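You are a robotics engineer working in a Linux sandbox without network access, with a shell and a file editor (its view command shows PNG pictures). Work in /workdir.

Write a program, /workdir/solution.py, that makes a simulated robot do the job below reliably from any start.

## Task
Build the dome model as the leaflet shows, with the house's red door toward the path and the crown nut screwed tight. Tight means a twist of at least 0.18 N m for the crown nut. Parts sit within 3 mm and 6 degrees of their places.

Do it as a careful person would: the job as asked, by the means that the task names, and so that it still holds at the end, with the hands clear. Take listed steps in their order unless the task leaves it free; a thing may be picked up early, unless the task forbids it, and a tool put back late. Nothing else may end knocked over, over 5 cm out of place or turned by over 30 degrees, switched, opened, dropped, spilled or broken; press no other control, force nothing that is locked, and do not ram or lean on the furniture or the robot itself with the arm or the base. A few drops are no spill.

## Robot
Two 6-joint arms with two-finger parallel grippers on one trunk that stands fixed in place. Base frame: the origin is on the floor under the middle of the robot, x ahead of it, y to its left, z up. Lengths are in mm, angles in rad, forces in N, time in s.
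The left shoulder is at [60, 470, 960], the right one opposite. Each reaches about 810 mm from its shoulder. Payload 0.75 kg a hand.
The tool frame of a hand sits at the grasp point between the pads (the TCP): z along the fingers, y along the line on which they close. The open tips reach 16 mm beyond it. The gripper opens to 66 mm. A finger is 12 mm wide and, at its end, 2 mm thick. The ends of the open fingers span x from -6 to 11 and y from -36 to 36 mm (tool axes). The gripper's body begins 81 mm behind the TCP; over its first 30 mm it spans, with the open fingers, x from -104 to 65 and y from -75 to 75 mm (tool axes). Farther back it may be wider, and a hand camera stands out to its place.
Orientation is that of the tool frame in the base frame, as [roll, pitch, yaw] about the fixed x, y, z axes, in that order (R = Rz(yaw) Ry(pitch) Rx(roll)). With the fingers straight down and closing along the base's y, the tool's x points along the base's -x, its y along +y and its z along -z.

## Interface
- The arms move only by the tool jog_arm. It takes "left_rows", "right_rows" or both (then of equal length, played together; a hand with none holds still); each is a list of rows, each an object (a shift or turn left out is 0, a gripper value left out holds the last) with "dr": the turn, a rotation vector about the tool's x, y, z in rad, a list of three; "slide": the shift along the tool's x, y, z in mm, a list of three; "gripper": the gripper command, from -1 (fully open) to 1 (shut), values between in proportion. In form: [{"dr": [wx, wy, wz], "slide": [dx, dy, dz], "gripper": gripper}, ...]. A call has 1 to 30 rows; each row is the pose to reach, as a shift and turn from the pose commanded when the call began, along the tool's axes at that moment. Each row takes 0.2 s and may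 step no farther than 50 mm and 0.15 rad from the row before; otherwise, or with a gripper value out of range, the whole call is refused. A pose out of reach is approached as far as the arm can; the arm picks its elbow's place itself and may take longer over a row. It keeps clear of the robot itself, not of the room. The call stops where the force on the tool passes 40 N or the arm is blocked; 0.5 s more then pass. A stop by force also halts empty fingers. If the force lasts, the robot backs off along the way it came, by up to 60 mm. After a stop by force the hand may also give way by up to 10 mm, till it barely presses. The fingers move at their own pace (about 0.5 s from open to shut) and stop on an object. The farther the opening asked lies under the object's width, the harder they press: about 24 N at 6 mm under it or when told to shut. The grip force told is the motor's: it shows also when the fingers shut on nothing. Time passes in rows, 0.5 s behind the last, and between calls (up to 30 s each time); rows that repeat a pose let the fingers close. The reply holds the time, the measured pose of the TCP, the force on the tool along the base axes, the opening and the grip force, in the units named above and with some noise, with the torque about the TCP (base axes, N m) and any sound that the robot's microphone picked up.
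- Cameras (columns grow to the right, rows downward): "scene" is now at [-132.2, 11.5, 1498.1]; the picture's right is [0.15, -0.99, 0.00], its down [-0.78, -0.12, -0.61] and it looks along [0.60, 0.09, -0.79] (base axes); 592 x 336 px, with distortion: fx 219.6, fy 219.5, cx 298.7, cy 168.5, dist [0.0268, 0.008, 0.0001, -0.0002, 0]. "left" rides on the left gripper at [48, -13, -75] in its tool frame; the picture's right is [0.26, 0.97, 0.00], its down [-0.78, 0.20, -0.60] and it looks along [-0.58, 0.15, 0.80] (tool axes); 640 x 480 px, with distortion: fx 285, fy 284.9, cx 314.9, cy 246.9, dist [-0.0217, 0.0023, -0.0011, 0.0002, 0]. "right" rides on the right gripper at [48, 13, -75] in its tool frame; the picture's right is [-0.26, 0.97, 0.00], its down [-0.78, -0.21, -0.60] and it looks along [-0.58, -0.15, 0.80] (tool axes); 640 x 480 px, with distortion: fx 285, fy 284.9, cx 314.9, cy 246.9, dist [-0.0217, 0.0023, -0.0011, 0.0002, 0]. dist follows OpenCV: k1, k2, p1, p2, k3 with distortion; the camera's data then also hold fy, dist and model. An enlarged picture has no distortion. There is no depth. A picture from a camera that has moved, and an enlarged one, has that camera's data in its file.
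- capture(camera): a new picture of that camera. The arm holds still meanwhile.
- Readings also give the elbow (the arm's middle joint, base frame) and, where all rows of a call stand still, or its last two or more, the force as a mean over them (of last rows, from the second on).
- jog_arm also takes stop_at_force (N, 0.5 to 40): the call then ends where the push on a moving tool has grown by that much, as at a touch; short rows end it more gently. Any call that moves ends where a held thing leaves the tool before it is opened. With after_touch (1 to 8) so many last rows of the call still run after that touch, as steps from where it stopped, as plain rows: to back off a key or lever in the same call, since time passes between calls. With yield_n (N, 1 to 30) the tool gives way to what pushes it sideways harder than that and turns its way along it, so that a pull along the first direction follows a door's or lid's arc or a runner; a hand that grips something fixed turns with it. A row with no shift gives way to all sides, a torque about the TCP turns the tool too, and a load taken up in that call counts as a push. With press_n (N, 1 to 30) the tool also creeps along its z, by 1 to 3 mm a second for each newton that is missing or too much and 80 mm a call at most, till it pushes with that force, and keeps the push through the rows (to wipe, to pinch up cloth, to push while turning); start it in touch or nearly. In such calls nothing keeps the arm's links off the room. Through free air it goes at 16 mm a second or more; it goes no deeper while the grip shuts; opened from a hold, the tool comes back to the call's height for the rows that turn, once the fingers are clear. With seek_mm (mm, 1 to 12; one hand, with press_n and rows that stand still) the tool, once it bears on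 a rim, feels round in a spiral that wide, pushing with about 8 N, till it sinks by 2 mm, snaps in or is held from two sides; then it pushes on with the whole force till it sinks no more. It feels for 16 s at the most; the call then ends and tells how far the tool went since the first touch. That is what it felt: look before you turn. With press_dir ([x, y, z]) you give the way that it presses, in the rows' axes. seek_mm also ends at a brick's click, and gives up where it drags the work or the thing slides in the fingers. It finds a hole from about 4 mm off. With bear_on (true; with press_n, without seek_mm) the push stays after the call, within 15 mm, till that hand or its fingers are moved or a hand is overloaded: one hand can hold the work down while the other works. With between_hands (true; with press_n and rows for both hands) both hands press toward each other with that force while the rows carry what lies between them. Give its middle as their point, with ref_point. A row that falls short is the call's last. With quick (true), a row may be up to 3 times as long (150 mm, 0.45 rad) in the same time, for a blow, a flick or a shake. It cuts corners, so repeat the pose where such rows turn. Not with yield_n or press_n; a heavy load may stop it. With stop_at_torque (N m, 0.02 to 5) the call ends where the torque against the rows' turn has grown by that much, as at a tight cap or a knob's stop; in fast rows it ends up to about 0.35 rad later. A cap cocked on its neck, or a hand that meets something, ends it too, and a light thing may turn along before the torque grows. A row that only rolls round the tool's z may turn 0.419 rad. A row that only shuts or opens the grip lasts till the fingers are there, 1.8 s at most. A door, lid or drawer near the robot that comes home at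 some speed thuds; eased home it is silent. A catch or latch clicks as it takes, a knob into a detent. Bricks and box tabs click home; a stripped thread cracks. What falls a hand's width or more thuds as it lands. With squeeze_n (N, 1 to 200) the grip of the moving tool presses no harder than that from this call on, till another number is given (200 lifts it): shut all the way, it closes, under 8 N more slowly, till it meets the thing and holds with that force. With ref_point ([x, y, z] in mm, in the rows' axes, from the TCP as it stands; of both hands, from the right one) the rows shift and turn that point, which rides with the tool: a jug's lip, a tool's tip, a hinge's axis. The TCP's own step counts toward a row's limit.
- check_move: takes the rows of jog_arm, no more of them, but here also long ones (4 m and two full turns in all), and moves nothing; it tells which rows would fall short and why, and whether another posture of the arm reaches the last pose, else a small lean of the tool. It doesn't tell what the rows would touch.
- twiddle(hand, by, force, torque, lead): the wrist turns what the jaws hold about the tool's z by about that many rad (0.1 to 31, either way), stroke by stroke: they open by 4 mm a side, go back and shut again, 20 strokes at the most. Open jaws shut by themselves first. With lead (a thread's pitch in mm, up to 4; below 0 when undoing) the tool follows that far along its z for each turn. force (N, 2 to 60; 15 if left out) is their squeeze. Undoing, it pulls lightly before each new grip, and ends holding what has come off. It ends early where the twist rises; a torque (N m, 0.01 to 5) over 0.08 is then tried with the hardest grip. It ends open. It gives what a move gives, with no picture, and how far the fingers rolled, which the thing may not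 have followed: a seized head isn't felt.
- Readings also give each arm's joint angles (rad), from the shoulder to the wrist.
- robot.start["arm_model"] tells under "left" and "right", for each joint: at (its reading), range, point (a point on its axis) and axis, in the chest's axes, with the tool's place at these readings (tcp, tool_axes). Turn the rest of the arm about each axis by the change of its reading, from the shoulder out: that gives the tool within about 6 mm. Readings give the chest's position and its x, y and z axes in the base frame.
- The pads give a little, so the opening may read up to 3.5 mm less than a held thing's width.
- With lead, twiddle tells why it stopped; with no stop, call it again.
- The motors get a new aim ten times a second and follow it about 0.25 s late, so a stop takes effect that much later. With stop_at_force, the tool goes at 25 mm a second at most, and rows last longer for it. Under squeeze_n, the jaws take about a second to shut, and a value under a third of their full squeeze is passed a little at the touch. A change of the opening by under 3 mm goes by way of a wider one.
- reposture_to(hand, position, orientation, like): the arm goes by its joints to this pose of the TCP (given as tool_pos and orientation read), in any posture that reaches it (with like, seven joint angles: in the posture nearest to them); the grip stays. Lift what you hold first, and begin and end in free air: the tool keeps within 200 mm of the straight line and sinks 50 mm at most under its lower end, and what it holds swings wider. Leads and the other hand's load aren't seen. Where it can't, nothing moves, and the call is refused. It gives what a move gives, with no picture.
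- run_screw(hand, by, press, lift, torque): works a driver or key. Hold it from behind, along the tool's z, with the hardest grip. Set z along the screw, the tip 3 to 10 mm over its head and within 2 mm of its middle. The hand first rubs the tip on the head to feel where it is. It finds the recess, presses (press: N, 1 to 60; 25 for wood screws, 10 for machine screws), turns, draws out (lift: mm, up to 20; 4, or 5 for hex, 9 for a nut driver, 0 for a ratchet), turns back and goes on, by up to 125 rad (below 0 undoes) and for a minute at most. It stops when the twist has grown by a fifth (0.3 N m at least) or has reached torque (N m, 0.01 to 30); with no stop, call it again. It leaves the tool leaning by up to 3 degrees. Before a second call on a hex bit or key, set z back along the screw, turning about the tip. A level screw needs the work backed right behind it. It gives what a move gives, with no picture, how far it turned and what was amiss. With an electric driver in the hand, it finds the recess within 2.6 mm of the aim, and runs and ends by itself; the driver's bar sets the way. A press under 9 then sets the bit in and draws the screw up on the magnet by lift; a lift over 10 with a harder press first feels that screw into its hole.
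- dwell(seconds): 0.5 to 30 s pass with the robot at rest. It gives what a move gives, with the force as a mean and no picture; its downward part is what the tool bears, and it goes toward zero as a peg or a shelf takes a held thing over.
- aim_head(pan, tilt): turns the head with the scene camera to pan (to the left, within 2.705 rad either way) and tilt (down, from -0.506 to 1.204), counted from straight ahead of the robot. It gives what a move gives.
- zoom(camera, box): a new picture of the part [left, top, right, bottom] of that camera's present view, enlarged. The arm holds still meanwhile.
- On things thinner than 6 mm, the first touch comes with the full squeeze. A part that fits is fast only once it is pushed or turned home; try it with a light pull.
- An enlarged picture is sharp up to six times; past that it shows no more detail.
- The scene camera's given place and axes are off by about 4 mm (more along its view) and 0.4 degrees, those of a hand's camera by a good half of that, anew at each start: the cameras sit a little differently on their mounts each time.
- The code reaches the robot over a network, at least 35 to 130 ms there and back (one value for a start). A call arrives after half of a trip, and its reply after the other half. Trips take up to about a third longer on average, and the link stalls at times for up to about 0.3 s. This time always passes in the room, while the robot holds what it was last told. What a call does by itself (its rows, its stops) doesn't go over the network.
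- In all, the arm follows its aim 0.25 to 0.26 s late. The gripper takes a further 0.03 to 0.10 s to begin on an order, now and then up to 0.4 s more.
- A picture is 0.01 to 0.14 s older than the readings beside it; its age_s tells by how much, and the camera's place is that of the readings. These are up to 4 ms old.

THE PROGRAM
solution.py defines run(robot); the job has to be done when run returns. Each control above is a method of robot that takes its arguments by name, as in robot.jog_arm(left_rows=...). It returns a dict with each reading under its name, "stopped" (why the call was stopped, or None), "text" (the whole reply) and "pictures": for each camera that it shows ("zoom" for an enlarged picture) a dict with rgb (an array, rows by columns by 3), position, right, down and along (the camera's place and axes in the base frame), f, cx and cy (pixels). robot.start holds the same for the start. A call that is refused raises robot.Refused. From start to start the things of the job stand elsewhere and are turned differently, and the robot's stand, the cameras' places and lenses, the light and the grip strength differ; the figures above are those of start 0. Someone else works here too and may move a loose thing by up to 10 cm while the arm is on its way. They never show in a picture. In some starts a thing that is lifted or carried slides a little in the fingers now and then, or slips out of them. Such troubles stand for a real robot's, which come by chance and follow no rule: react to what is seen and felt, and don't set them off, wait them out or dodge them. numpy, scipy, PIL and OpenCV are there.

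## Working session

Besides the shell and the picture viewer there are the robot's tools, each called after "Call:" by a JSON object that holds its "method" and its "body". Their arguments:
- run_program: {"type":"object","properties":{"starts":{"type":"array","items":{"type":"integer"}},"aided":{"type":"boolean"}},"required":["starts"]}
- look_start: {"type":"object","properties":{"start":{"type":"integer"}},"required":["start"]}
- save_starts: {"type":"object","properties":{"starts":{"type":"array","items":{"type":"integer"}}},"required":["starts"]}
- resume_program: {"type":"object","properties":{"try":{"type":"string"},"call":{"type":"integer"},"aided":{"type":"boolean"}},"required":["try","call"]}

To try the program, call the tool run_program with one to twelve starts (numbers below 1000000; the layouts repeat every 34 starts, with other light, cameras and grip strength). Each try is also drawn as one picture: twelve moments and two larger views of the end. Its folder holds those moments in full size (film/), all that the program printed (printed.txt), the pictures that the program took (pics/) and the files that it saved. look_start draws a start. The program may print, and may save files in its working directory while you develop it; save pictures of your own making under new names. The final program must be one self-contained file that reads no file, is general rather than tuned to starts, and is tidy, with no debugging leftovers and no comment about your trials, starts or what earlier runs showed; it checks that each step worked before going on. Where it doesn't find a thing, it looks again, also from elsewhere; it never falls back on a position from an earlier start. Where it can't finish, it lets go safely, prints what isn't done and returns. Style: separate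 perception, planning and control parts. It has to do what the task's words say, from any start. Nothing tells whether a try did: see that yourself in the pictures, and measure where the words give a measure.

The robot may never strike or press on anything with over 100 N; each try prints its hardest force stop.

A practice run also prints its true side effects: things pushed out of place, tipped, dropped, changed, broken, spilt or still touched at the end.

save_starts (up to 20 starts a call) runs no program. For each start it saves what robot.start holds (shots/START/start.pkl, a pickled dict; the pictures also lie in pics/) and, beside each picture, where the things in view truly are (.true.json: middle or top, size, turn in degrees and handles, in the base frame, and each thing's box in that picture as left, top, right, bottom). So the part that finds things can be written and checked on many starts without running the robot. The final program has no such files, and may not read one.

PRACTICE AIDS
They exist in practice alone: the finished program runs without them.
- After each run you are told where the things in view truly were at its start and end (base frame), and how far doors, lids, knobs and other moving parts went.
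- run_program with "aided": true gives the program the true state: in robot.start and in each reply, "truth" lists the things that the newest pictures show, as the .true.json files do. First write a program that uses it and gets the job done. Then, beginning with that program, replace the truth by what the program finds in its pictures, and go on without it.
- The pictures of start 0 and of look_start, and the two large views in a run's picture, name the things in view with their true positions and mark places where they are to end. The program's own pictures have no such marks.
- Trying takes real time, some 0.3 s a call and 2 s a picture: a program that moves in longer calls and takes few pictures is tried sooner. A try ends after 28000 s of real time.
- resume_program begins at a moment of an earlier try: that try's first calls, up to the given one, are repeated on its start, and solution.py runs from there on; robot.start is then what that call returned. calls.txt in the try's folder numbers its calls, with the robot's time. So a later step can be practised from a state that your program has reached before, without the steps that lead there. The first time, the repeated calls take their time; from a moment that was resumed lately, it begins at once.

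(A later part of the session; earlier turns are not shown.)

```bash
cd /workdir; for s in 0 ; do echo "=== $s"; grep -nE "swing|stroke|   nut |!!|\] !" runs/030_start$s/log.txt | cut -c1-110 | awk 'NR>70' | sed 's/mast.*//'; done; echo; grep -nE "swing|stroke|   nut |!!|\] !" runs/030_start4/log.txt | cut -c1-110 | awk 'NR>70' | sed 's/mast.*//' | head -120
```

```text
=== 0
558:   [719] stroke 8 to 702 twist -0.06 w 24.8 24.2 [-0.26  1.06  1.02]
559:   [720] stroke 8 to 694 twist -0.07 w 24.8 23.9 [-0.13  0.67  1.05]
560:   [721] stroke 8 to 686 twist -0.11 w 24.8 24.5 [0.39 0.7  0.99]
561:   [722] stroke 8 to 678 twist -0.16 w 24.8 24.5 [0.03 0.95 1.11]
562:   [723] stroke 8 to 670 twist -0.14 w 24.8 23.8 [0.95 0.41 0.97]
563:   [724] stroke 8 to 662 twist -0.12 w 24.7 24.0 [0.3  0.45 0.71]
564:   [725] stroke 8 to 654 twist -0.10 w 24.7 24.1 [0.45 0.04 0.82]
565:   [726] stroke 8 to 646 twist -0.12 w 24.7 23.9 [-0.27  0.23  0.93]
567:   nut True 138.36 
568:   [729] stroke 8 to 702 twist 0.00 w 23.6 24.4 [0.   0.42 0.42]
569:   [730] stroke 8 to 694 twist 0.02 w 23.6 23.7 [-0.08  0.27  0.45]
570:   [731] stroke 8 to 686 twist -0.08 w 23.6 23.4 [0.04 0.65 0.59]
571:   [732] stroke 8 to 678 twist -0.08 w 23.6 23.7 [-0.11  0.67  0.41]
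572:   [733] stroke 8 to 670 twist -0.06 w 23.5 23.6 [0.68 0.01 0.47]
573:   [734] stroke 8 to 662 twist -0.11 w 23.5 24.1 [ 0.64 -0.14  0.4 ]
574:   [735] stroke 8 to 654 twist -0.01 w 23.5 23.9 [ 0.17 -0.08  0.32]
575:   [736] stroke 8 to 646 twist -0.03 w 23.5 24.2 [ 0.02 -0.24  0.34]
577:   nut True 138.27 
578:   [739] stroke 8 to 702 twist -0.10 w 25.2 24.7 [0.1  1.01 0.34]
579:   [740] stroke 8 to 694 twist -0.09 w 25.2 24.1 [-0.25  0.78  0.22]
580:   [741] stroke 8 to 686 twist -0.07 w 25.2 23.3 [0.16 0.8  0.46]
581:   [742] stroke 8 to 678 twist -0.12 w 25.2 24.2 [-0.    0.89  0.35]
582:   [743] stroke 8 to 670 twist -0.07 w 25.1 24.7 [0.15 0.44 0.16]
583:   [744] stroke 8 to 662 twist -0.07 w 24.4 23.6 [-0.36  0.91  0.11]
584:   [745] stroke 8 to 654 twist 0.03 w 23.6 24.1 [ 0.38  0.57 -0.09]
585:   [746] stroke 8 to 646 twist 0.15 w 23.5 23.6 [ 0.39  0.49 -0.28]
587:   nut True 138.21 
588:   [749] stroke 8 to 702 twist -0.05 w 23.9 24.0 [-0.97  0.71 -2.12]
589:   [750] stroke 8 to 694 twist 0.03 w 23.6 24.1 [-0.31  0.75 -2.07]
590:   [751] stroke 8 to 686 twist 0.13 w 23.6 23.5 [-0.27  0.88 -1.79]
591:   [752] stroke 8 to 678 twist 0.25 w 24.4 23.6 [-0.36  1.51 -1.84]
592:   [753] stroke 8 to 670 twist 0.11 w 25.1 23.9 [ 0.25  0.72 -1.77]
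593:   [754] stroke 8 to 662 twist 0.13 w 25.3 24.5 [ 0.57  0.18 -1.59]
594:   [755] stroke 8 to 654 twist 0.00 w 25.0 24.5 [ 0.29 -0.33 -1.93]
595:   [756] stroke 8 to 646 twist -0.15 w 24.0 23.9 [-0.25  0.72 -2.01]
597:   nut True 138.19 
598:   [759] stroke 8 to 702 twist -0.02 w 25.1 24.2 [-1.22 -0.2  -0.45]
599:   [760] stroke 8 to 694 twist 0.01 w 24.5 23.9 [-0.84 -0.49 -0.68]
600:   [761] stroke 8 to 686 twist -0.03 w 23.5 23.5 [-0.13 -0.33 -1.06]
601:   [762] stroke 8 to 678 twist 0.24 w 24.1 23.5 [-0.71  0.05 -0.86]
602:   [763] stroke 8 to 670 twist 0.16 w 25.0 24.1 [-0.13 -0.46 -1.05]
603:   [764] stroke 8 to 662 twist 0.00 w 25.3 24.0 [-0.1  -0.58 -0.93]
604:   [765] stroke 8 to 654 twist -0.02 w 25.1 24.0 [-0.23 -0.8  -0.93]
605:   [766] stroke 8 to 646 twist 0.01 w 24.4 23.9 [-0.24 -1.08 -1.12]
607:   nut True 138.13 
608:   [769] stroke 8 to 702 twist 0.10 w 25.2 23.8 [-0.01 -0.16 -1.06]
609:   [770] stroke 8 to 694 twist -0.07 w 24.8 24.3 [-0.51 -0.01 -1.18]
610:   [771] stroke 8 to 686 twist -0.11 w 23.9 24.1 [-0.48 -0.06 -1.33]
611:   [772] stroke 8 to 678 twist 0.21 w 23.8 23.9 [-0.04 -0.15 -1.6 ]
612:   [773] stroke 8 to 670 twist 0.14 w 24.6 24.4 [ 0.02  0.21 -1.48]
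613:   [774] stroke 8 to 662 twist 0.10 w 25.1 24.1 [ 0.27  0.03 -1.66]
614:   [775] stroke 8 to 654 twist 0.08 w 25.2 24.7 [ 0.21 -0.32 -1.79]
615:   [776] stroke 8 to 646 twist -0.05 w 24.7 24.0 [-0.15  0.28 -1.87]
617:   nut True 138.11 
618:   [779] stroke 8 to 702 twist 0.13 w 25.2 23.9 [-0.65  0.14 -1.68]
619:   [780] stroke 8 to 694 twist 0.03 w 25.1 24.0 [-0.21 -0.03 -1.74]
620:   [781] stroke 8 to 686 twist -0.06 w 24.2 23.9 [ 0.22 -0.72 -1.82]
621:   [782] stroke 8 to 678 twist 0.03 w 23.5 24.3 [ 0.56 -0.84 -1.63]
622:   [783] stroke 8 to 670 twist 0.18 w 24.1 23.7 [ 0.36 -0.92 -1.51]
623:   [784] stroke 8 to 662 twist 0.20 w 25.0 23.7 [-0.34 -0.52 -1.66]
624:   [785] stroke 8 to 654 twist 0.15 w 25.3 24.1 [-0.44 -0.7  -1.42]
625:   [786] stroke 8 to 646 twist 0.05 w 25.0 23.6 [-0.96 -1.34 -1.38]
627:   nut True 138.18 
628:   [789] stroke 8 to 702 twist 0.14 w 25.1 23.8 [-1.61 -0.17 -1.47]
629:   [790] stroke 8 to 694 twist 0.19 w 25.2 23.6 [-0.48 -0.44 -1.64]
630:   [791] stroke 8 to 686 twist -0.05 w 24.7 24.3 [-0.19 -0.39 -1.86]
631:   [792] stroke 8 to 678 twist -0.08 w 23.8 23.8 [-0.82 -0.33 -1.85]
632:   [793] stroke 8 to 670 twist 0.23 w 23.8 23.8 [-0.17 -0.33 -1.69]
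633:   [794] stroke 8 to 662 twist 0.23 w 24.7 23.7 [-0.18 -0.06 -1.7 ]
634:   [795] stroke 8 to 654 twist 0.16 w 25.2 23.9 [-0.12 -0.15 -1.64]
635:   [796] stroke 8 to 646 twist 0.04 w 25.2 24.2 [-0.36 -0.55 -1.54]
637:   nut True 138.15 
638:   [799] stroke 8 to 702 twist 0.14 w 25.0 23.3 [-0.42 -0.25  1.33]
639:   [800] stroke 8 to 694 twist 0.10 w 25.3 23.7 [-0.11 -0.35  0.92]
640:   [801] stroke 8 to 686 twist -0.01 w 25.0 23.8 [-0.05 -0.61  0.49]
641:   [802] stroke 8 to 678 twist -0.05 w 24.1 24.2 [-0.15 -0.28  0.32]
642:   [803] stroke 8 to 670 twist 0.14 w 23.6 23.6 [ 0.49 -0.48 -0.24]
643:   [804] stroke 8 to 662 twist 0.24 w 24.6 24.1 [ 0.21 -0.58 -0.1 ]
644:   [805] stroke 8 to 654 twist 0.14 w 25.1 24.1 [-0.12 -0.64 -0.43]
645:   [806] stroke 8 to 646 twist 0.03 w 25.2 24.1 [-0.28 -0.05 -0.63]
647:   nut True 138.12 
648:   [809] stroke 8 to 702 twist 0.20 w 24.8 23.6 [-0.15 -0.05 -0.62]
649:   [810] stroke 8 to 694 twist 0.11 w 25.2 24.2 [-0.24 -0.18 -0.72]
650:   [811] stroke 8 to 686 twist -0.02 w 25.1 23.7 [-0.3   0.17 -0.86]
651:   [812] stroke 8 to 678 twist -0.04 w 24.2 24.0 [-0.9   0.46 -1.12]
652:   [813] stroke 8 to 670 twist 0.01 w 23.6 24.2 [ 0.02  0.07 -1.35]
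653:   [814] stroke 8 to 662 twist 0.27 w 24.2 23.8 [-0.01  0.03 -1.54]
654:   [815] stroke 8 to 654 twist 0.12 w 25.0 24.1 [-0.25  0.05 -1.26]
655:   [816] stroke 8 to 646 twist 0.08 w 25.3 23.6 [-0.37  0.5  -1.58]
657:   nut True 138.07 
658:   [819] stroke 8 to 702 twist 0.23 w 24.6 24.4 [-1.02  0.14 -1.39]
659:   [820] stroke 8 to 694 twist 0.18 w 25.1 24.6 [-0.2  -0.32 -1.58]
660:   [821] stroke 8 to 686 twist 0.00 w 25.2 23.8 [ 0.43 -0.61 -1.45]
661:   [822] stroke 8 to 678 twist -0.03 w 24.6 23.4 [-0.84 -0.18 -1.79]
662:   [823] stroke 8 to 670 twist -0.14 w 23.5 23.5 [ 0.12 -0.47 -1.97]
663:   [824] stroke 8 to 662 twist 0.19 w 24.1 24.1 [ 0.49 -0.5  -1.76]
664:   [825] stroke 8 to 654 twist 0.21 w 25.0 24.4 [-0.48  0.47 -1.7 ]
665:   [826] stroke 8 to 646 twist 0.22 w 25.2 23.6 [-0.22  0.16 -1.46]
667:   nut True 138.02 
668:   [829] stroke 8 to 702 twist 0.33 w 24.5 24.0 [ 0.07  0.72 -0.31]
670:   nut False 138.05 
671:   [832] stroke 8 to 702 twist 0.21 w 24.4 23.7 [-0.05  0.75 -0.49]
672:   [833] stroke 8 to 694 twist 0.06 w 25.1 24.4 [ 0.16  0.53 -1.19]
673:   [834] stroke 8 to 686 twist 0.07 w 25.2 23.8 [-0.51  0.66 -1.04]
674:   [835] stroke 8 to 678 twist -0.04 w 24.8 24.0 [-0.37  0.54 -1.35]
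675:   [836] stroke 8 to 670 twist -0.15 w 23.9 23.7 [-0.35  0.16 -1.52]
676:   [837] stroke 8 to 662 twist 0.24 w 23.8 23.9 [ 0.17  0.1  -1.55]
677:   [838] stroke 8 to 654 twist 0.17 w 24.7 24.2 [-0.18  0.93 -1.64]
678:   [839] stroke 8 to 646 twist 0.14 w 25.2 23.8 [ 0.16 -0.03 -1.6 ]
680:   nut True 138.08 
681:   [842] stroke 8 to 702 twist 0.33 w 24.2 23.6 [-0.2   0.53 -0.26]
683:   nut True 138.11 
690:!! [855] The model is built and the crown nut is tight.

554:   [741] stroke 8 to 359 twist 0.09 w 25.3 21.6 [-1.31  0.01 -1.57]
556:   nut True 138.31 
557:   [746] stroke 8 to 447 twist 0.12 w 25.3 21.3 [-1.18 -0.14 -1.83]
558:   [747] stroke 8 to 439 twist 0.06 w 25.3 21.5 [-0.86 -0.55 -1.79]
559:   [748] stroke 8 to 431 twist 0.02 w 24.8 20.0 [-0.87 -0.92 -1.64]
560:   [749] stroke 8 to 423 twist -0.03 w 23.8 17.1 [-0.72 -0.25 -1.55]
561:   [750] stroke 8 to 415 twist 0.12 w 23.7 19.0 [-0.78  0.09 -1.54]
562:   [751] stroke 8 to 407 twist 0.18 w 24.5 21.5 [-1.   -0.4  -1.93]
563:   [752] stroke 8 to 399 twist 0.01 w 25.3 21.2 [-1.29 -0.49 -1.73]
564:   [753] stroke 8 to 391 twist 0.01 w 25.3 20.9 [-0.18 -0.03 -1.75]
565:   [754] stroke 8 to 383 twist 0.07 w 25.0 20.7 [-0.71 -0.15 -1.94]
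566:   [755] stroke 8 to 375 twist -0.13 w 24.0 17.9 [-0.38 -0.5  -1.72]
567:   [756] stroke 8 to 367 twist 0.24 w 23.7 18.7 [-0.43  0.27 -1.83]
568:   [757] stroke 8 to 359 twist 0.23 w 24.6 22.2 [-1.27  0.39 -1.9 ]
570:   nut True 138.3 
571:   [760] stroke 8 to 447 twist 0.19 w 24.6 21.9 [-1.25 -0.79 -1.46]
572:   [761] stroke 8 to 439 twist 0.18 w 25.3 20.1 [-1.43 -2.07 -1.46]
573:   [762] stroke 8 to 431 twist 0.01 w 25.3 20.4 [-1.16 -2.14 -1.59]
574:   [763] stroke 8 to 423 twist -0.14 w 24.8 18.4 [-1.38 -1.52 -1.59]
575:   [764] stroke 8 to 415 twist -0.12 w 23.7 18.2 [-1.81 -1.21 -1.59]
576:   [765] stroke 8 to 407 twist 0.16 w 23.8 18.8 [-2.16 -0.97 -1.52]
577:   [766] stroke 8 to 399 twist 0.11 w 24.8 21.7 [-1.52 -0.15 -1.61]
578:   [767] stroke 8 to 391 twist 0.09 w 25.3 20.2 [-1.5   0.23 -1.51]
579:   [768] stroke 8 to 383 twist 0.08 w 25.3 20.3 [-1.51  0.24 -1.29]
580:   [769] stroke 8 to 375 twist -0.08 w 24.6 18.3 [-1.17  0.53 -1.72]
581:   [770] stroke 8 to 367 twist -0.09 w 23.7 18.4 [-0.85  0.22 -1.81]
582:   [771] stroke 8 to 359 twist 0.22 w 24.2 19.9 [-0.81  0.85 -1.66]
584:   nut True 138.33 
585:!! [774] Setback: the fingers came off the nut
599:   nut True 138.18 
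600:   swing right -40.0 455.0 355.0 left
601:   [798] stroke 8 to 447 twist 0.25 w 24.0 20.3 [-0.52  0.4  -0.18]
602:   [799] stroke 8 to 439 twist 0.22 w 24.8 20.4 [-0.34  0.08 -0.4 ]
603:   [800] stroke 8 to 431 twist 0.13 w 25.3 21.5 [-0.23 -0.06 -0.57]
604:   [801] stroke 8 to 423 twist 0.05 w 25.3 21.7 [-0.3   0.05 -1.09]
605:   [802] stroke 8 to 415 twist -0.01 w 24.6 19.8 [-0.55 -0.57 -1.34]
606:   [803] stroke 8 to 407 twist -0.12 w 23.7 19.0 [-1.18 -0.92 -1.46]
607:   [804] stroke 8 to 399 twist 0.23 w 24.0 20.5 [-0.83 -0.8  -1.38]
608:   [805] stroke 8 to 391 twist 0.14 w 25.0 20.5 [ 0.12  0.14 -1.58]
609:   [806] stroke 8 to 383 twist 0.13 w 25.3 21.8 [ 0.09  0.31 -1.46]
610:   [807] stroke 8 to 375 twist 0.05 w 25.3 21.5 [-0.03  0.04 -1.69]
611:   [808] stroke 8 to 367 twist -0.08 w 24.5 19.5 [-0.16  0.24 -1.83]
612:   [809] stroke 8 to 359 twist -0.03 w 23.7 18.8 [-0.45  0.32 -1.79]
614:   nut False 138.31 
615:   [812] stroke 8 to 447 twist 0.07 w 23.7 20.0 [-0.87  0.03 -1.53]
616:   [813] stroke 8 to 439 twist 0.19 w 24.3 21.9 [-0.51 -0.54 -1.72]
617:   [814] stroke 8 to 431 twist 0.15 w 25.1 21.5 [-0.49 -0.55 -1.68]
618:   [815] stroke 8 to 423 twist 0.07 w 25.3 19.7 [-1.07 -1.18 -1.74]
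619:   [816] stroke 8 to 415 twist -0.06 w 25.1 19.1 [-1.03 -1.68 -1.9 ]
620:   [817] stroke 8 to 407 twist -0.06 w 24.2 18.7 [-1.06 -0.99 -2.06]
621:   [818] stroke 8 to 399 twist 0.03 w 23.7 19.9 [-1.11 -0.77 -1.58]
622:   [819] stroke 8 to 391 twist 0.15 w 24.6 19.9 [-0.74 -0.19 -1.74]
623:   [820] stroke 8 to 383 twist 0.08 w 25.3 21.7 [-0.19  0.09 -1.77]
624:   [821] stroke 8 to 375 twist 0.07 w 25.3 19.9 [-0.44  0.12 -1.59]
625:   [822] stroke 8 to 367 twist -0.02 w 25.0 18.3 [-1.44  0.19 -1.74]
626:   [823] stroke 8 to 359 twist -0.16 w 24.0 18.5 [-2.28  0.43 -1.91]
628:   nut True 138.23 
629:   [827] stroke 8 to 447 twist -0.11 w 23.7 18.1 [-0.29 -0.84 -0.07]
630:   [828] stroke 8 to 439 twist 0.27 w 24.0 19.5 [-1.01 -0.83 -0.14]
631:   [829] stroke 8 to 431 twist 0.29 w 24.8 21.9 [-0.85 -0.63 -0.34]
632:   [830] stroke 8 to 423 twist 0.10 w 25.3 20.6 [-0.83 -0.36 -0.14]
633:   [831] stroke 8 to 415 twist -0.01 w 25.3 20.8 [-1.23 -0.76 -0.31]
634:   [832] stroke 8 to 407 twist -0.12 w 24.6 18.7 [-1.58 -1.16 -0.67]
635:   [833] stroke 8 to 399 twist -0.01 w 23.7 18.3 [-1.33 -0.45 -0.89]
636:   [834] stroke 8 to 391 twist 0.17 w 24.2 20.6 [-1.65 -0.41 -0.77]
637:   [835] stroke 8 to 383 twist 0.10 w 25.0 19.7 [-1.71 -0.36 -1.  ]
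638:   [836] stroke 8 to 375 twist 0.04 w 25.3 21.0 [-1.02  0.04 -1.03]
639:   [837] stroke 8 to 367 twist -0.02 w 25.1 20.5 [-1.64  0.21 -0.95]
640:   [838] stroke 8 to 359 twist -0.06 w 24.3 17.6 [-2.08  0.53 -0.99]
642:   nut False 138.34 
643:   [841] stroke 8 to 447 twist -0.06 w 24.2 19.1 [-0.42 -1.77 -0.92]
644:   [842] stroke 8 to 439 twist 0.22 w 23.7 18.0 [-0.94 -1.07 -0.93]
645:   [843] stroke 8 to 431 twist 0.12 w 24.6 21.1 [-1.04 -0.64 -1.18]
646:   [844] stroke 8 to 423 twist 0.08 w 25.3 20.0 [-1.19 -0.58 -1.28]
647:   [845] stroke 8 to 415 twist -0.04 w 25.3 20.3 [-1.43 -0.65 -1.3 ]
648:   [846] stroke 8 to 407 twist -0.04 w 25.0 19.2 [-1.93 -1.25 -1.61]
649:   [847] stroke 8 to 399 twist -0.16 w 24.0 19.1 [-2.02 -0.73 -1.74]
650:   [848] stroke 8 to 391 twist 0.22 w 24.0 19.0 [-1.57 -0.25 -2.  ]
651:   [849] stroke 8 to 383 twist 0.10 w 24.8 21.7 [-1.41  0.07 -1.9 ]
652:   [850] stroke 8 to 375 twist 0.03 w 25.3 20.7 [-1.1   0.1  -1.87]
653:   [851] stroke 8 to 367 twist 0.04 w 25.3 20.4 [-1.68  0.53 -1.73]
654:   [852] stroke 8 to 359 twist -0.07 w 24.6 18.1 [-2.57  0.65 -2.09]
656:   nut True 138.23 
657:   [855] stroke 8 to 447 twist 0.03 w 24.3 19.5 [-0.35  0.07 -0.44]
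658:   [856] stroke 8 to 439 twist 0.07 w 23.7 19.3 [-0.69  0.03 -0.54]
659:   [857] stroke 8 to 431 twist 0.18 w 24.3 21.8 [-0.79  0.05 -0.57]
660:   [858] stroke 8 to 423 twist 0.18 w 25.1 20.8 [-1.05  0.09 -0.8 ]
661:   [859] stroke 8 to 415 twist 0.07 w 25.3 22.1 [-1.46 -0.4  -1.04]
662:   [860] stroke 8 to 407 twist -0.02 w 25.0 20.3 [-1.15 -0.42 -1.43]
663:   [861] stroke 8 to 399 twist -0.17 w 24.2 18.2 [-1.22 -0.33 -1.49]
664:   [862] stroke 8 to 391 twist 0.09 w 23.7 19.1 [-1.35  0.02 -1.61]
665:   [863] stroke 8 to 383 twist 0.16 w 24.6 23.0 [-1.38  0.29 -1.71]
666:   [864] stroke 8 to 375 twist 0.10 w 25.3 21.4 [-1.27  0.17 -1.6 ]
667:   [865] stroke 8 to 367 twist 0.03 w 25.3 21.0 [-0.94  0.52 -1.73]
668:   [866] stroke 8 to 359 twist -0.02 w 25.0 20.5 [-1.71  0.59 -2.02]
670:   nut True 138.31 
671:   [870] stroke 8 to 447 twist -0.01 w 24.6 18.1 [-0.93 -1.59 -1.09]
672:   [871] stroke 8 to 439 twist -0.05 w 23.7 17.3 [-0.96 -2.49 -1.4 ]
673:   [872] stroke 8 to 431 twist 0.24 w 24.2 18.5 [-1.06 -1.63 -1.54]
674:   [873] stroke 8 to 423 twist 0.19 w 25.0 21.7 [-1.6  -0.91 -1.45]
675:   [874] stroke 8 to 415 twist 0.19 w 25.3 20.1 [-1.62 -0.61 -1.61]
676:   [875] stroke 8 to 407 twist 0.01 w 25.3 19.2 [-2.06 -1.11 -1.94]
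677:   [876] stroke 8 to 399 twist -0.10 w 24.5 17.6 [-1.91 -0.73 -2.  ]
678:   [877] stroke 8 to 391 twist -0.07 w 23.7 17.9 [-2.15 -0.42 -2.12]
679:   [878] stroke 8 to 383 twist 0.19 w 24.3 19.8 [-2.97 -0.44 -1.83]
680:   [879] stroke 8 to 375 twist 0.07 w 25.1 21.3 [-1.45  0.25 -1.81]
681:   [880] stroke 8 to 367 twist 0.09 w 25.3 20.4 [-1.36  0.28 -1.82]
682:   [881] stroke 8 to 359 twist 0.00 w 25.1 18.6 [-2.39  0.72 -1.87]
684:   nut True 138.29 
685:   [884] stroke 8 to 447 twist 0.00 w 24.8 20.2 [ 0.03 -2.04 -1.89]
686:   [885] stroke 8 to 439 twist 0.01 w 24.0 17.4 [-0.86 -1.77 -1.86]
687:   [886] stroke 8 to 431 twist 0.26 w 23.8 19.7 [-0.97 -0.99 -1.94]
688:   [887] stroke 8 to 423 twist 0.25 w 24.8 20.1 [-0.92 -1.04 -1.55]
689:   [888] stroke 8 to 415 twist 0.15 w 25.3 21.3 [-1.02 -0.51 -1.77]
690:   [889] stroke 8 to 407 twist 0.00 w 25.3 21.3 [-1.52 -0.48 -1.84]
691:   [890] stroke 8 to 399 twist 0.01 w 24.6 19.2 [-1.72 -0.97 -1.95]
692:   [891] stroke 8 to 391 twist -0.08 w 23.7 19.8 [-1.75 -0.25 -1.93]
693:   [892] stroke 8 to 383 twist 0.23 w 24.2 20.1 [-1.29  0.18 -1.99]
694:   [893] stroke 8 to 375 twist 0.13 w 25.0 20.7 [-1.6  -0.09 -1.72]
695:   [894] stroke 8 to 367 twist 0.04 w 25.3 21.1 [-1.84  0.07 -1.81]
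```

```bash
cd /workdir; cat dev/lib2.py; sed -n 395,436p runs/030_start0/log.txt | cut -c1-200; grep -n "NUT" src/c_shapes.py; grep -n "def loosened" -A6 src/*.py; grep -n "def opening" -A4 src/*.py;  grep -n "def way_out" -A16 src/*.py
```

```text
import sys, json, glob, pickle, os, time
for f in sorted(glob.glob('/workdir/src/*.py')): exec(compile(open(f).read(),f,'exec'))
np.set_printoptions(precision=3, suppress=True, linewidth=190)
def load_data(path):
    d=json.load(open(path[:-4]+'.json')); d['rgb']=cv2.imread(path)[:,:,::-1]; return d
def overlay(pic,cam,items,scale=1,gamma=1,robot=True):
    dr=Drawing(pic,cam,items); im=cv2.resize((255*(pic.rgb[:,:,::-1]/255.)**gamma).astype(np.uint8),None,fx=scale,fy=scale,interpolation=cv2.INTER_CUBIC)
    for m,T in items:
        e=Edges(dr,m,inv(cam)@T,spacing=4,most=5000)
        for p in e.pixel: cv2.circle(im,tuple(np.round(((p+0.5)*scale-0.5)*16).astype(int)),9,(255,255,0),-1,cv2.LINE_AA,4)
    if robot:
        mk=(dr.material[dr.face]>=MATERIALS.index('robot')).astype(np.uint8); mk=cv2.resize(mk,None,fx=scale,fy=scale,interpolation=cv2.INTER_NEAREST)
        im[cv2.morphologyEx(mk,cv2.MORPH_GRADIENT,np.ones((2,2)))>0]=(0,0,255)
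    return im
def tile(ims,cols):
    h=max(i.shape[0] for i in ims); w=max(i.shape[1] for i in ims); rows=(len(ims)+cols-1)//cols
    M=np.zeros((rows*h,cols*w,3),np.uint8)
    for k,i in enumerate(ims): M[k//cols*h:k//cols*h+i.shape[0],k%cols*w:k%cols*w+i.shape[1]]=i
    return M
def calls_of(run):
    out=[]
    with open(f'/workdir/runs/{run}/calls.pkl','rb') as f:
        try:
            while 1: out.append(pickle.load(f))
        except EOFError: pass
    return out
def pics_of(run):
    """call number -> picture path"""
    cs=[c for c in calls_of(run) if c[1] in('zoom','capture')]
    fs=[f for f in sorted(glob.glob(f'/workdir/runs/{run}/pics/*.png'),key=lambda f:int(os.path.basename(f).split('_')[0])) if not os.path.basename(f).startswith('000_')]
    return {c[0]:f for c,f in zip(cs,fs[-len(cs):])}
class _Dummy: pass
def load_ck(path):
    g=globals()
    class U(pickle.Unpickler):
        def persistent_load(s,p): return None if p[0]=='r' else g.get(p[1],_Dummy) if p[0]=='g' else g[p[1]].mesh
    return U(open(path,'rb')).load()
SHAPES={s.name:s for s in list(globals().values()) if isinstance(s,Shape)}
def looks_of(run):
    out=[]
    with open(f'/workdir/runs/{run}/looks.pkl','rb') as f:
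        try:
            while 1: out.append(pickle.load(f))
        except EOFError: pass
    return out
def items_of(look):
    n,name,cam,things,arms=look
    items=[(SHAPES[s].mesh,T) for s,T,q in things]
    for side,(q,w) in arms.items():
        T=tool_pose(side,q)
        items+=[(FINGERS[k],T@pose((0,k*w/2,0))) for k in(1,-1)]+[(HAND_MESH,T)]+([(CAMERA_MESH[side],T)] if side!=name else [])+[(LINK_MESH,l) for l in link_poses(side,q)]
    return items
   [528] look right: base:0.66/267 hoop:0.82/211 rib:0.65/104 rib:0.82/86 rib:0.82/85 rib:0.82/78 mast:0.67/54 roof:0.86/24 tree:0.69/19 rib:0.81/18
   inspect house 0.15 roof 0.11 right tree 0.04 left tree 0.06 mast 0.07 rib 1 0.31 rib 2 0.37 rib 3 0.19 rib 4 0.07 rib 5 0.10 rib 6 0.07 hoop 0.32
   [529] look scene: base:0.75/239 rack:0.77/205 hoop:0.80/149 rib:0.82/34 rib:0.79/33 mast:0.84/30 house:0.42/29 rib:0.71/25 rib:0.73/24 rib:0.75/16 rib:0.71/16 roof:0.53/15 tree:0.73/13
   [530] look scene: base:0.75/230 hoop:0.81/151 rib:0.77/34 rib:0.83/34 mast:0.80/32 house:0.44/29 rib:0.66/28 rib:0.70/25 nut:0.85/22 rib:0.73/17 roof:0.44/16 tree:0.68/14 rib:0.78/13
[530] step nut pick 0.75 right [ 0.   0.  14.5] 25.8 1.1s
   [533] look right: nut:0.66/56
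   [536] look right: nut:0.65/79
   [538] grip 23.5 25.8 24.2 [ 0.64 -0.3  -1.14  0.02  0.23 -0.2 ]
   [540] look right: nut:0.54/58
   in hand True [-0.32 -1.73 -0.06  0.03 -0.21 -0.34] w 23.5
[540] step nut set in 0.05 0.0s
   [543] look right: nut:0.52/60
   in hand True [ 0.15 -0.17  0.22  0.05 -0.09  0.12] w 23.5
   [545] look left: hoop:0.79/251 base:0.80/199 rib:0.79/65 mast:0.71/40 rib:0.67/35 rib:0.77/34 rib:0.78/32 nut:0.78/31 rib:0.66/18 roof:0.83/16 rib:0.69/14
   [547] look right: nut:0.52/61 base:0.86/46 mast:0.76/38
   [548] look left: mast:0.77/114 nut:0.64/108 base:0.81/45
   [548] measure [ 1.18  0.09 25.35  0.17  0.29  0.5 ] stray 1.2 
   [552] line_up [-0.18  0.98  9.78 -0.07 -0.23 -0.08] stray 1.0 
   [554] rock [ 0.07 -0.7   3.17  0.08  0.19  0.45] stray 0.7 
   [554] enter [ 0.07 -0.7   3.17  0.08  0.19  0.45] stray 0.7 True
   [556] rock [ 0.01  0.77  1.45  0.09 -0.15  0.02] stray 0.8 
   [557] look right: nut:0.47/39 mast:0.81/27 base:0.84/16
   [558] look left: mast:0.77/75 base:0.80/60 nut:0.57/59
   [558] measure [ 0.09  0.03 -0.06 -0.47  0.15 -0.05] stray 0.1 
   [558] seat [ 0.09  0.03 -0.06 -0.47  0.15 -0.05] stray 0.1 True
   [560] ! stopped in row 5 (right hand): the held thing left the tool; the commanded pose is now the measured one
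!! [560] Setback: the right arm stopped: stopped in row 5 (right hand): the held thing left the tool; the commanded pose is now the measured one
== checkpoint 560 recover
   [566] look scene: base:0.75/239 rack:0.79/230 hoop:0.79/151 rib:0.78/36 rib:0.76/33 house:0.45/31 rib:0.73/26 rib:0.74/25 mast:0.82/21 rib:0.78/17 roof:0.35/15 tree:0.71/14 rib:0.83/14 nut:0.67/10
   [567] look scene: base:0.74/236 hoop:0.80/143 rib:0.78/36 rib:0.75/33 house:0.44/30 rib:0.63/27 rib:0.72/24 mast:0.82/21 rib:0.79/17 roof:0.54/15 tree:0.73/14 rib:0.85/13 nut:0.49/9
   [569] look left: base:0.60/258 rack:0.60/130 hoop:0.73/123 rib:0.58/70 rib:0.72/61 rib:0.67/47 rib:0.67/44 mast:0.63/32 house:0.51/17 roof:0.66/14 nut:0.64/13
   [571] look right: base:0.68/260 hoop:0.76/124 rib:0.80/61 rib:0.57/57 rack:0.55/53 rib:0.75/47 rib:0.82/39 mast:0.67/35 nut:0.70/24 roof:0.67/14 house:0.46/13 tree:0.55/11
   [572] look left: base:0.62/275 hoop:0.78/213 rib:0.56/120 rib:0.69/107 rib:0.77/78 rib:0.74/75 mast:0.67/48 roof:0.83/23 nut:0.71/23 tree:0.76/19
   [573] look right: base:0.67/274 hoop:0.83/213 rib:0.63/102 rib:0.82/100 rib:0.82/77 rib:0.83/73 mast:0.71/48 nut:0.71/31 roof:0.84/21 tree:0.68/20 house:0.76/14
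   inspect house 0.20 roof 0.29 right tree 0.11 left tree 0.04 mast 0.10 rib 1 0.11 rib 2 0.42 rib 3 0.19 rib 4 0.16 rib 5 0.16 rib 6 0.19 hoop 0.48 crown nut 0.06
== checkpoint 573 screw
   [576] look right: base:0.72/194 hoop:0.78/142 rib:0.81/79 rib:0.78/75 rack:0.48/65 rib:0.81/52 mast:0.72/44 rib:0.79/22 house:0.70/18 roof:0.77/14 nut:0.33/14
   [577] look left: hoop:0.84/173 rib:0.86/44 nut:0.69/39 rib:0.60/30 rib:0.86/24 rib:0.68/11 mast:0.28/7 rib:0.16/0
   [579] look left: hoop:0.80/153 base:0.82/117 rib:0.81/94 rib:0.79/60 nut:0.82/47 mast:0.62/19 rib:0.69/19 rib:0.63/14 rib:0.73/14
   [580] look right: hoop:0.80/198 rib:0.80/112 base:0.80/99 rib:0.83/80 mast:0.78/72 rib:0.82/66 nut:0.18/28 rib:0.80/26 rib:0.76/12
   nut True 144.16 mast [ 0.26 -0.14 17.86  0.07 -0.16] base [-1.43  6.06  0.09]
   swing left -45.0 710.0 645.0 right
121:NUT = Shape("nut", nut_mesh(), "brass", 0)
122:KIT = [BASE, RACK, HOOP, TREE, TREE, MAST, HOUSE, ROOF, NUT] + 6 * [RIB]
src/i_grasps.py:51:def loosened(width):
src/i_grasps.py-52-    """How far they open to let go of it."""
src/i_grasps.py-53-    return min(OPEN, width + 10)
src/i_grasps.py-54-
src/i_grasps.py-55-
src/i_grasps.py-56-def symmetry_turns(shape):
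src/i_grasps.py-57-    count = shape.symmetry or 24
src/i_grasps.py:46:def opening(width):
src/i_grasps.py-47-    """How far the fingers open on their way to a thing."""
src/i_grasps.py-48-    return min(OPEN, width + 20)
src/i_grasps.py-49-
src/i_grasps.py-50-
src/i_grasps.py:136:def way_out(space, T, width):
src/i_grasps.py-137-    """A pose to which an empty hand can go straight from among things; back along its fingers if that is free."""
src/i_grasps.py-138-    def merit(end):
src/i_grasps.py-139-        joints = solve_joints(space.side, np.array([between(T, end, share) for share in (0.15, 0.3, 0.5, 0.75, 1)]))
src/i_grasps.py-140-        return sum(min(space.arm_gap(q, width, most=4), 4) for q in joints) + 300 * min(joint_room(joints).min(), 0)
src/i_grasps.py-141-    ends = [backed(T, BACK), doorstep(T), backed(T, 30), lifted(T, LIFT)]
src/i_grasps.py-142-    return ends[np.argmax([merit(end) - 2 * k for k, end in enumerate(ends)])]
src/i_grasps.py-143-
src/i_grasps.py-144-
src/i_grasps.py-145-class Hold:
src/i_grasps.py-146-    """A hand on a thing: the tool's pose in the thing's frame."""
src/i_grasps.py-147-
src/i_grasps.py-148-    def __init__(self, side, tool, width):
src/i_grasps.py-149-        self.side, self.tool, self.width = side, tool, width
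src/i_grasps.py-150-
src/i_grasps.py-151-
src/i_grasps.py-152-class Step:
```

```bash
cd /workdir; cat src/c_shapes.py
```

```text
# The model's measures. Heights of the base count from the table, those of a part from its underside.
TURF, BASE_RADIUS, PLATE = 18.0, 145.0, 9.0
FRAME_AT, TREE_AT = (-62.0, 0.0), ((33.0, 56.0), (33.0, -56.0))
RIB_RADIUS, RIB_INNER, RIB_OUTER, RIB_CENTRE = 118.0, 111.0, 125.0, 15.4
RIB_TURNS = np.arange(30, 360, 60) * DEG
STUD_TOP, THREAD_START, THREAD_END, PITCH = 151.0, 144.15, 138.2, 1.0
RACK_PITCH = 37.0
RACK_PLATES = (((-24.8, -117), (112.2, 150.7)), ((-138.7, -107.5), (-89.9, 111.1)))


def base_mesh():
    """The round base; its path points along -x."""
    mesh = Mesh().lathe([(BASE_RADIUS, 0), (BASE_RADIUS, TURF), (140, TURF)], "wood", 72, top="turf")
    mesh.socket(hex_hole(16.8), 4, TURF, 42, "orange")
    for turn in RIB_TURNS:
        mesh.socket(square_hole(14.8, 6.8), 4, TURF, 32, "orange", pose(RIB_RADIUS * heading(turn), rot_z(turn)))
    for at in TREE_AT:
        mesh.socket(round_hole(4.4), 3.6, TURF, 30.5, "bark", pose((*at, 0)))
    mesh.socket(square_hole(34.8, 46.8), 3, TURF, 23.5, "steel", pose((*FRAME_AT, 0)))
    z = TURF + 0.3
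    return mesh.patch([[-82.5, 7.6, z], [-139, 14, z], [-139, -14, z], [-82.5, -7.6, z]], "sand").done()


def rack_mesh():
    """The rack, with the holder strip before it. The ribs stand along its y axis, their tops toward +x."""
    mesh = Mesh()
    for low, high in RACK_PLATES:
        mesh.box((*low, 0), (*high, PLATE), "plate")
    mesh.box((91.3, -107.2, 119.5), (103.3, 107.2, 129.6), "wood")
    for y in (-102.5, 102.5):
        mesh.box((91.3, y - 4.3, PLATE), (103.3, y + 4.3, 119.5), "wood")
    for k in range(6):
        mesh.socket(square_hole(15.5, 7.5), 4, PLATE, 20.5, "steel", pose((0, (k - 2.5) * RACK_PITCH, 0)))
    for y in (82.1, 22.1):
        mesh.socket(round_hole(4.8), 4, PLATE, 20.5, "steel", pose((-114.3, y, 0)))
    return mesh.socket(hex_hole(18), 4, PLATE, 25, "steel", pose((-114.3, -55.2, 0))).done()


def house_mesh():
    """The house; its door is on the side that faces -y."""
    outline = square_hole(38.8, 26.8)
    rings = [outline(3.6, 0), outline(3.6, 32), outline(1.5, 32), outline(0, 30.5), outline(0, 25)]
    mesh = Mesh().loft(rings, "yellow", True, True)
    for x0, x1, z0, z1, material in ((-5.5, 5.5, 7, 25.5, "red"), (10.3, 18.4, 16.2, 24.3, "glass"),
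                                     (-18.4, -10.3, 16.2, 24.3, "glass")):
        mesh.patch([[x0, -17.3, z0], [x1, -17.3, z0], [x1, -17.3, z1], [x0, -17.3, z1]], material)
    return mesh.done()


def roof_mesh():
    def gable(x):
        return [[x, -20, 6.5], [x, 20, 6.5], [x, 20, 11], [x, 1, 26], [x, -1, 26], [x, -20, 11]]
    mesh = Mesh().loft([gable(-25), gable(25)], "tile", True, True)
    return mesh.loft([rectangle(38, 26, 0), rectangle(38, 26, 6.5)], "tile", True).done()


def tree_mesh():
    profile = [(4, 0), (4, 25.6), (5.6, 25.6), (13.1, 32.6), (13.1, 46.8), (9.2, 55.7), (3.3, 61)]
    return Mesh().lathe(profile, ["bark"] + ["leaf"] * 5, 20, bottom=True, top=True).done()


def mast_mesh():
    """The mast; the wedges between the slots of its hub stand over the corners of its foot."""
    def wedge(gap, z):
        half = 30 * DEG - np.arcsin(gap / 27)
        return np.array([[2 * gap, 0, z]] + [27 * heading(a) + z * UP for a in np.linspace(-half, half, 4)])
    mesh = Mesh().loft([hexagon(16, 0), hexagon(16, 28.5)], "orange", True, True)
    mesh.lathe([(7, 28.5), (7, 118)], "wood", 20)
    mesh.lathe([(27, 118), (27, 122.5)], "orange", 36, bottom=True, top=True)
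    mesh.lathe([(9.5, 122.5), (9.5, 136.4)], "orange", 20, top=True)
    mesh.lathe([(3, 136.4), (3, 149.5), (2, 151)], "steel", 12, top=True)
    for k in range(6):
        T = pose(R=rot_z(k * 60 * DEG))
        mesh.loft([apply(T, wedge(*at)) for at in ((3.4, 122.5), (3.4, 132.3), (5.05, 136.4))], "orange", top=True)
    return mesh.done()


def rib_point(radius, angle):
    """A point in the plane of a rib, whose origin is under its foot and whose x points away from the mast."""
    return np.array([radius * np.cos(angle) - RIB_RADIUS, 0.0, RIB_CENTRE + radius * np.sin(angle)])


def rib_mesh():
    knob, ledge = 24.3 * DEG, 34.2 * DEG
    cuts = [(np.array([-x, 0, z]), np.array([x, 0, z])) for x, z in ((5.5, 0), (7, 1.5))]
    cuts += [(rib_point(RIB_INNER, a), rib_point(RIB_OUTER, a)) for a in np.linspace(0, knob, 6)]
    cuts.append((rib_point(RIB_INNER, (knob + ledge) / 2), np.array([-3.0, 0, rib_point(RIB_OUTER, ledge)[2]])))
    cuts += [(rib_point(RIB_INNER, a), np.minimum(rib_point(RIB_OUTER, b), 138))
             for a, b in np.linspace((ledge, ledge), np.arccos([10.8 / RIB_INNER, 10.8 / RIB_OUTER]), 11)]
    half = np.array([0, 3.0, 0])
    return Mesh().loft([[o - half, o + half, i + half, i - half] for i, o in cuts], "wood", True, True).done()


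def hoop_mesh():
    return Mesh().lathe([(104.7, 0), (112, 0), (112, 12), (104.7, 12), (104.7, 0)], "pink", 72).done()


def nut_mesh():
    profile = [(3.3, 0), (19, 0), (19, 4), (12.9, 4), (12.9, 16), (3.3, 16), (3.3, 0)]
    return Mesh().lathe(profile, ["brass"] * 5 + ["hole"], 30).done()


class Shape:
    """A kind of thing. It looks the same after 1 / symmetry of a turn about z (0: after any turn)."""

    def __init__(self, name, mesh, material, symmetry):
        self.name, self.mesh, self.material, self.symmetry = name, mesh, material, symmetry
        self.cloud = surface_points(mesh, 4.0)
        self.centre = (mesh.points.min(0) + mesh.points.max(0)) / 2
        self.radius = float(np.linalg.norm(mesh.points - self.centre, axis=1).max())


BASE = Shape("base", base_mesh(), "turf", 1)
RACK = Shape("rack", rack_mesh(), "wood", 1)
HOUSE = Shape("house", house_mesh(), "yellow", 1)
ROOF = Shape("roof", roof_mesh(), "tile", 2)
TREE = Shape("tree", tree_mesh(), "leaf", 0)
MAST = Shape("mast", mast_mesh(), "orange", 6)
RIB = Shape("rib", rib_mesh(), "wood", 1)
HOOP = Shape("hoop", hoop_mesh(), "pink", 0)
NUT = Shape("nut", nut_mesh(), "brass", 0)
KIT = [BASE, RACK, HOOP, TREE, TREE, MAST, HOUSE, ROOF, NUT] + 6 * [RIB]


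def finger_mesh(sign):
    """One finger in the tool's frame, with its inner tip at y = 0."""
    cuts = ((-78, -15, 22, 8, 26), (-60, -15, 22, 8, 26), (-59, -27, 27, 8, 25.7), (-50, -26.4, 29, 7.2, 25.7),
            (-39, -22.3, 22, 6, 25.7), (-33.8, -20.3, 18.4, 5.5, 23.4), (15.6, -1.85, 8.75, 0.23, 1.08))
    rings = [np.array([[x1, y0, z], [x1, y1, z], [x0, y1, z], [x0, y0, z]], float) for z, x0, x1, y0, y1 in cuts]
    rings = [ring[::sign] * (1, sign, 1) for ring in rings]
    return Mesh().loft(rings, ["robot"] * 5 + ["finger"], True, True).done()


FINGERS = {sign: finger_mesh(sign) for sign in (1, -1)}
PAD = np.array([3.0, 0.0, 9.0])

# Boxes round the rest of a hand, in the tool's frame: rails, bracket, rear camera, wrist.
HAND_BOXES = (((-24, -75, -112), (22, 75, -77)), ((-66, -22, -135), (28, 22, -88)),
              ((-107, -25, -140), (-60, 25, -88)), ((-30, -32, -215), (30, 32, -108)))


def camera_box(side):
    y = -13 if side == "left" else 13
    return (20, y - 13, -92), (63, y + 13, -61)


def boxes_mesh(boxes):
    mesh = Mesh()
    for low, high in boxes:
        mesh.box(low, high, "robot")
    return mesh.done()


HAND_MESH = boxes_mesh(HAND_BOXES)
CAMERA_MESH = {side: boxes_mesh([camera_box(side)]) for side in ("left", "right")}
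LINK_MESH = boxes_mesh([((-28, -34, -20), (28, 34, 320))])
```

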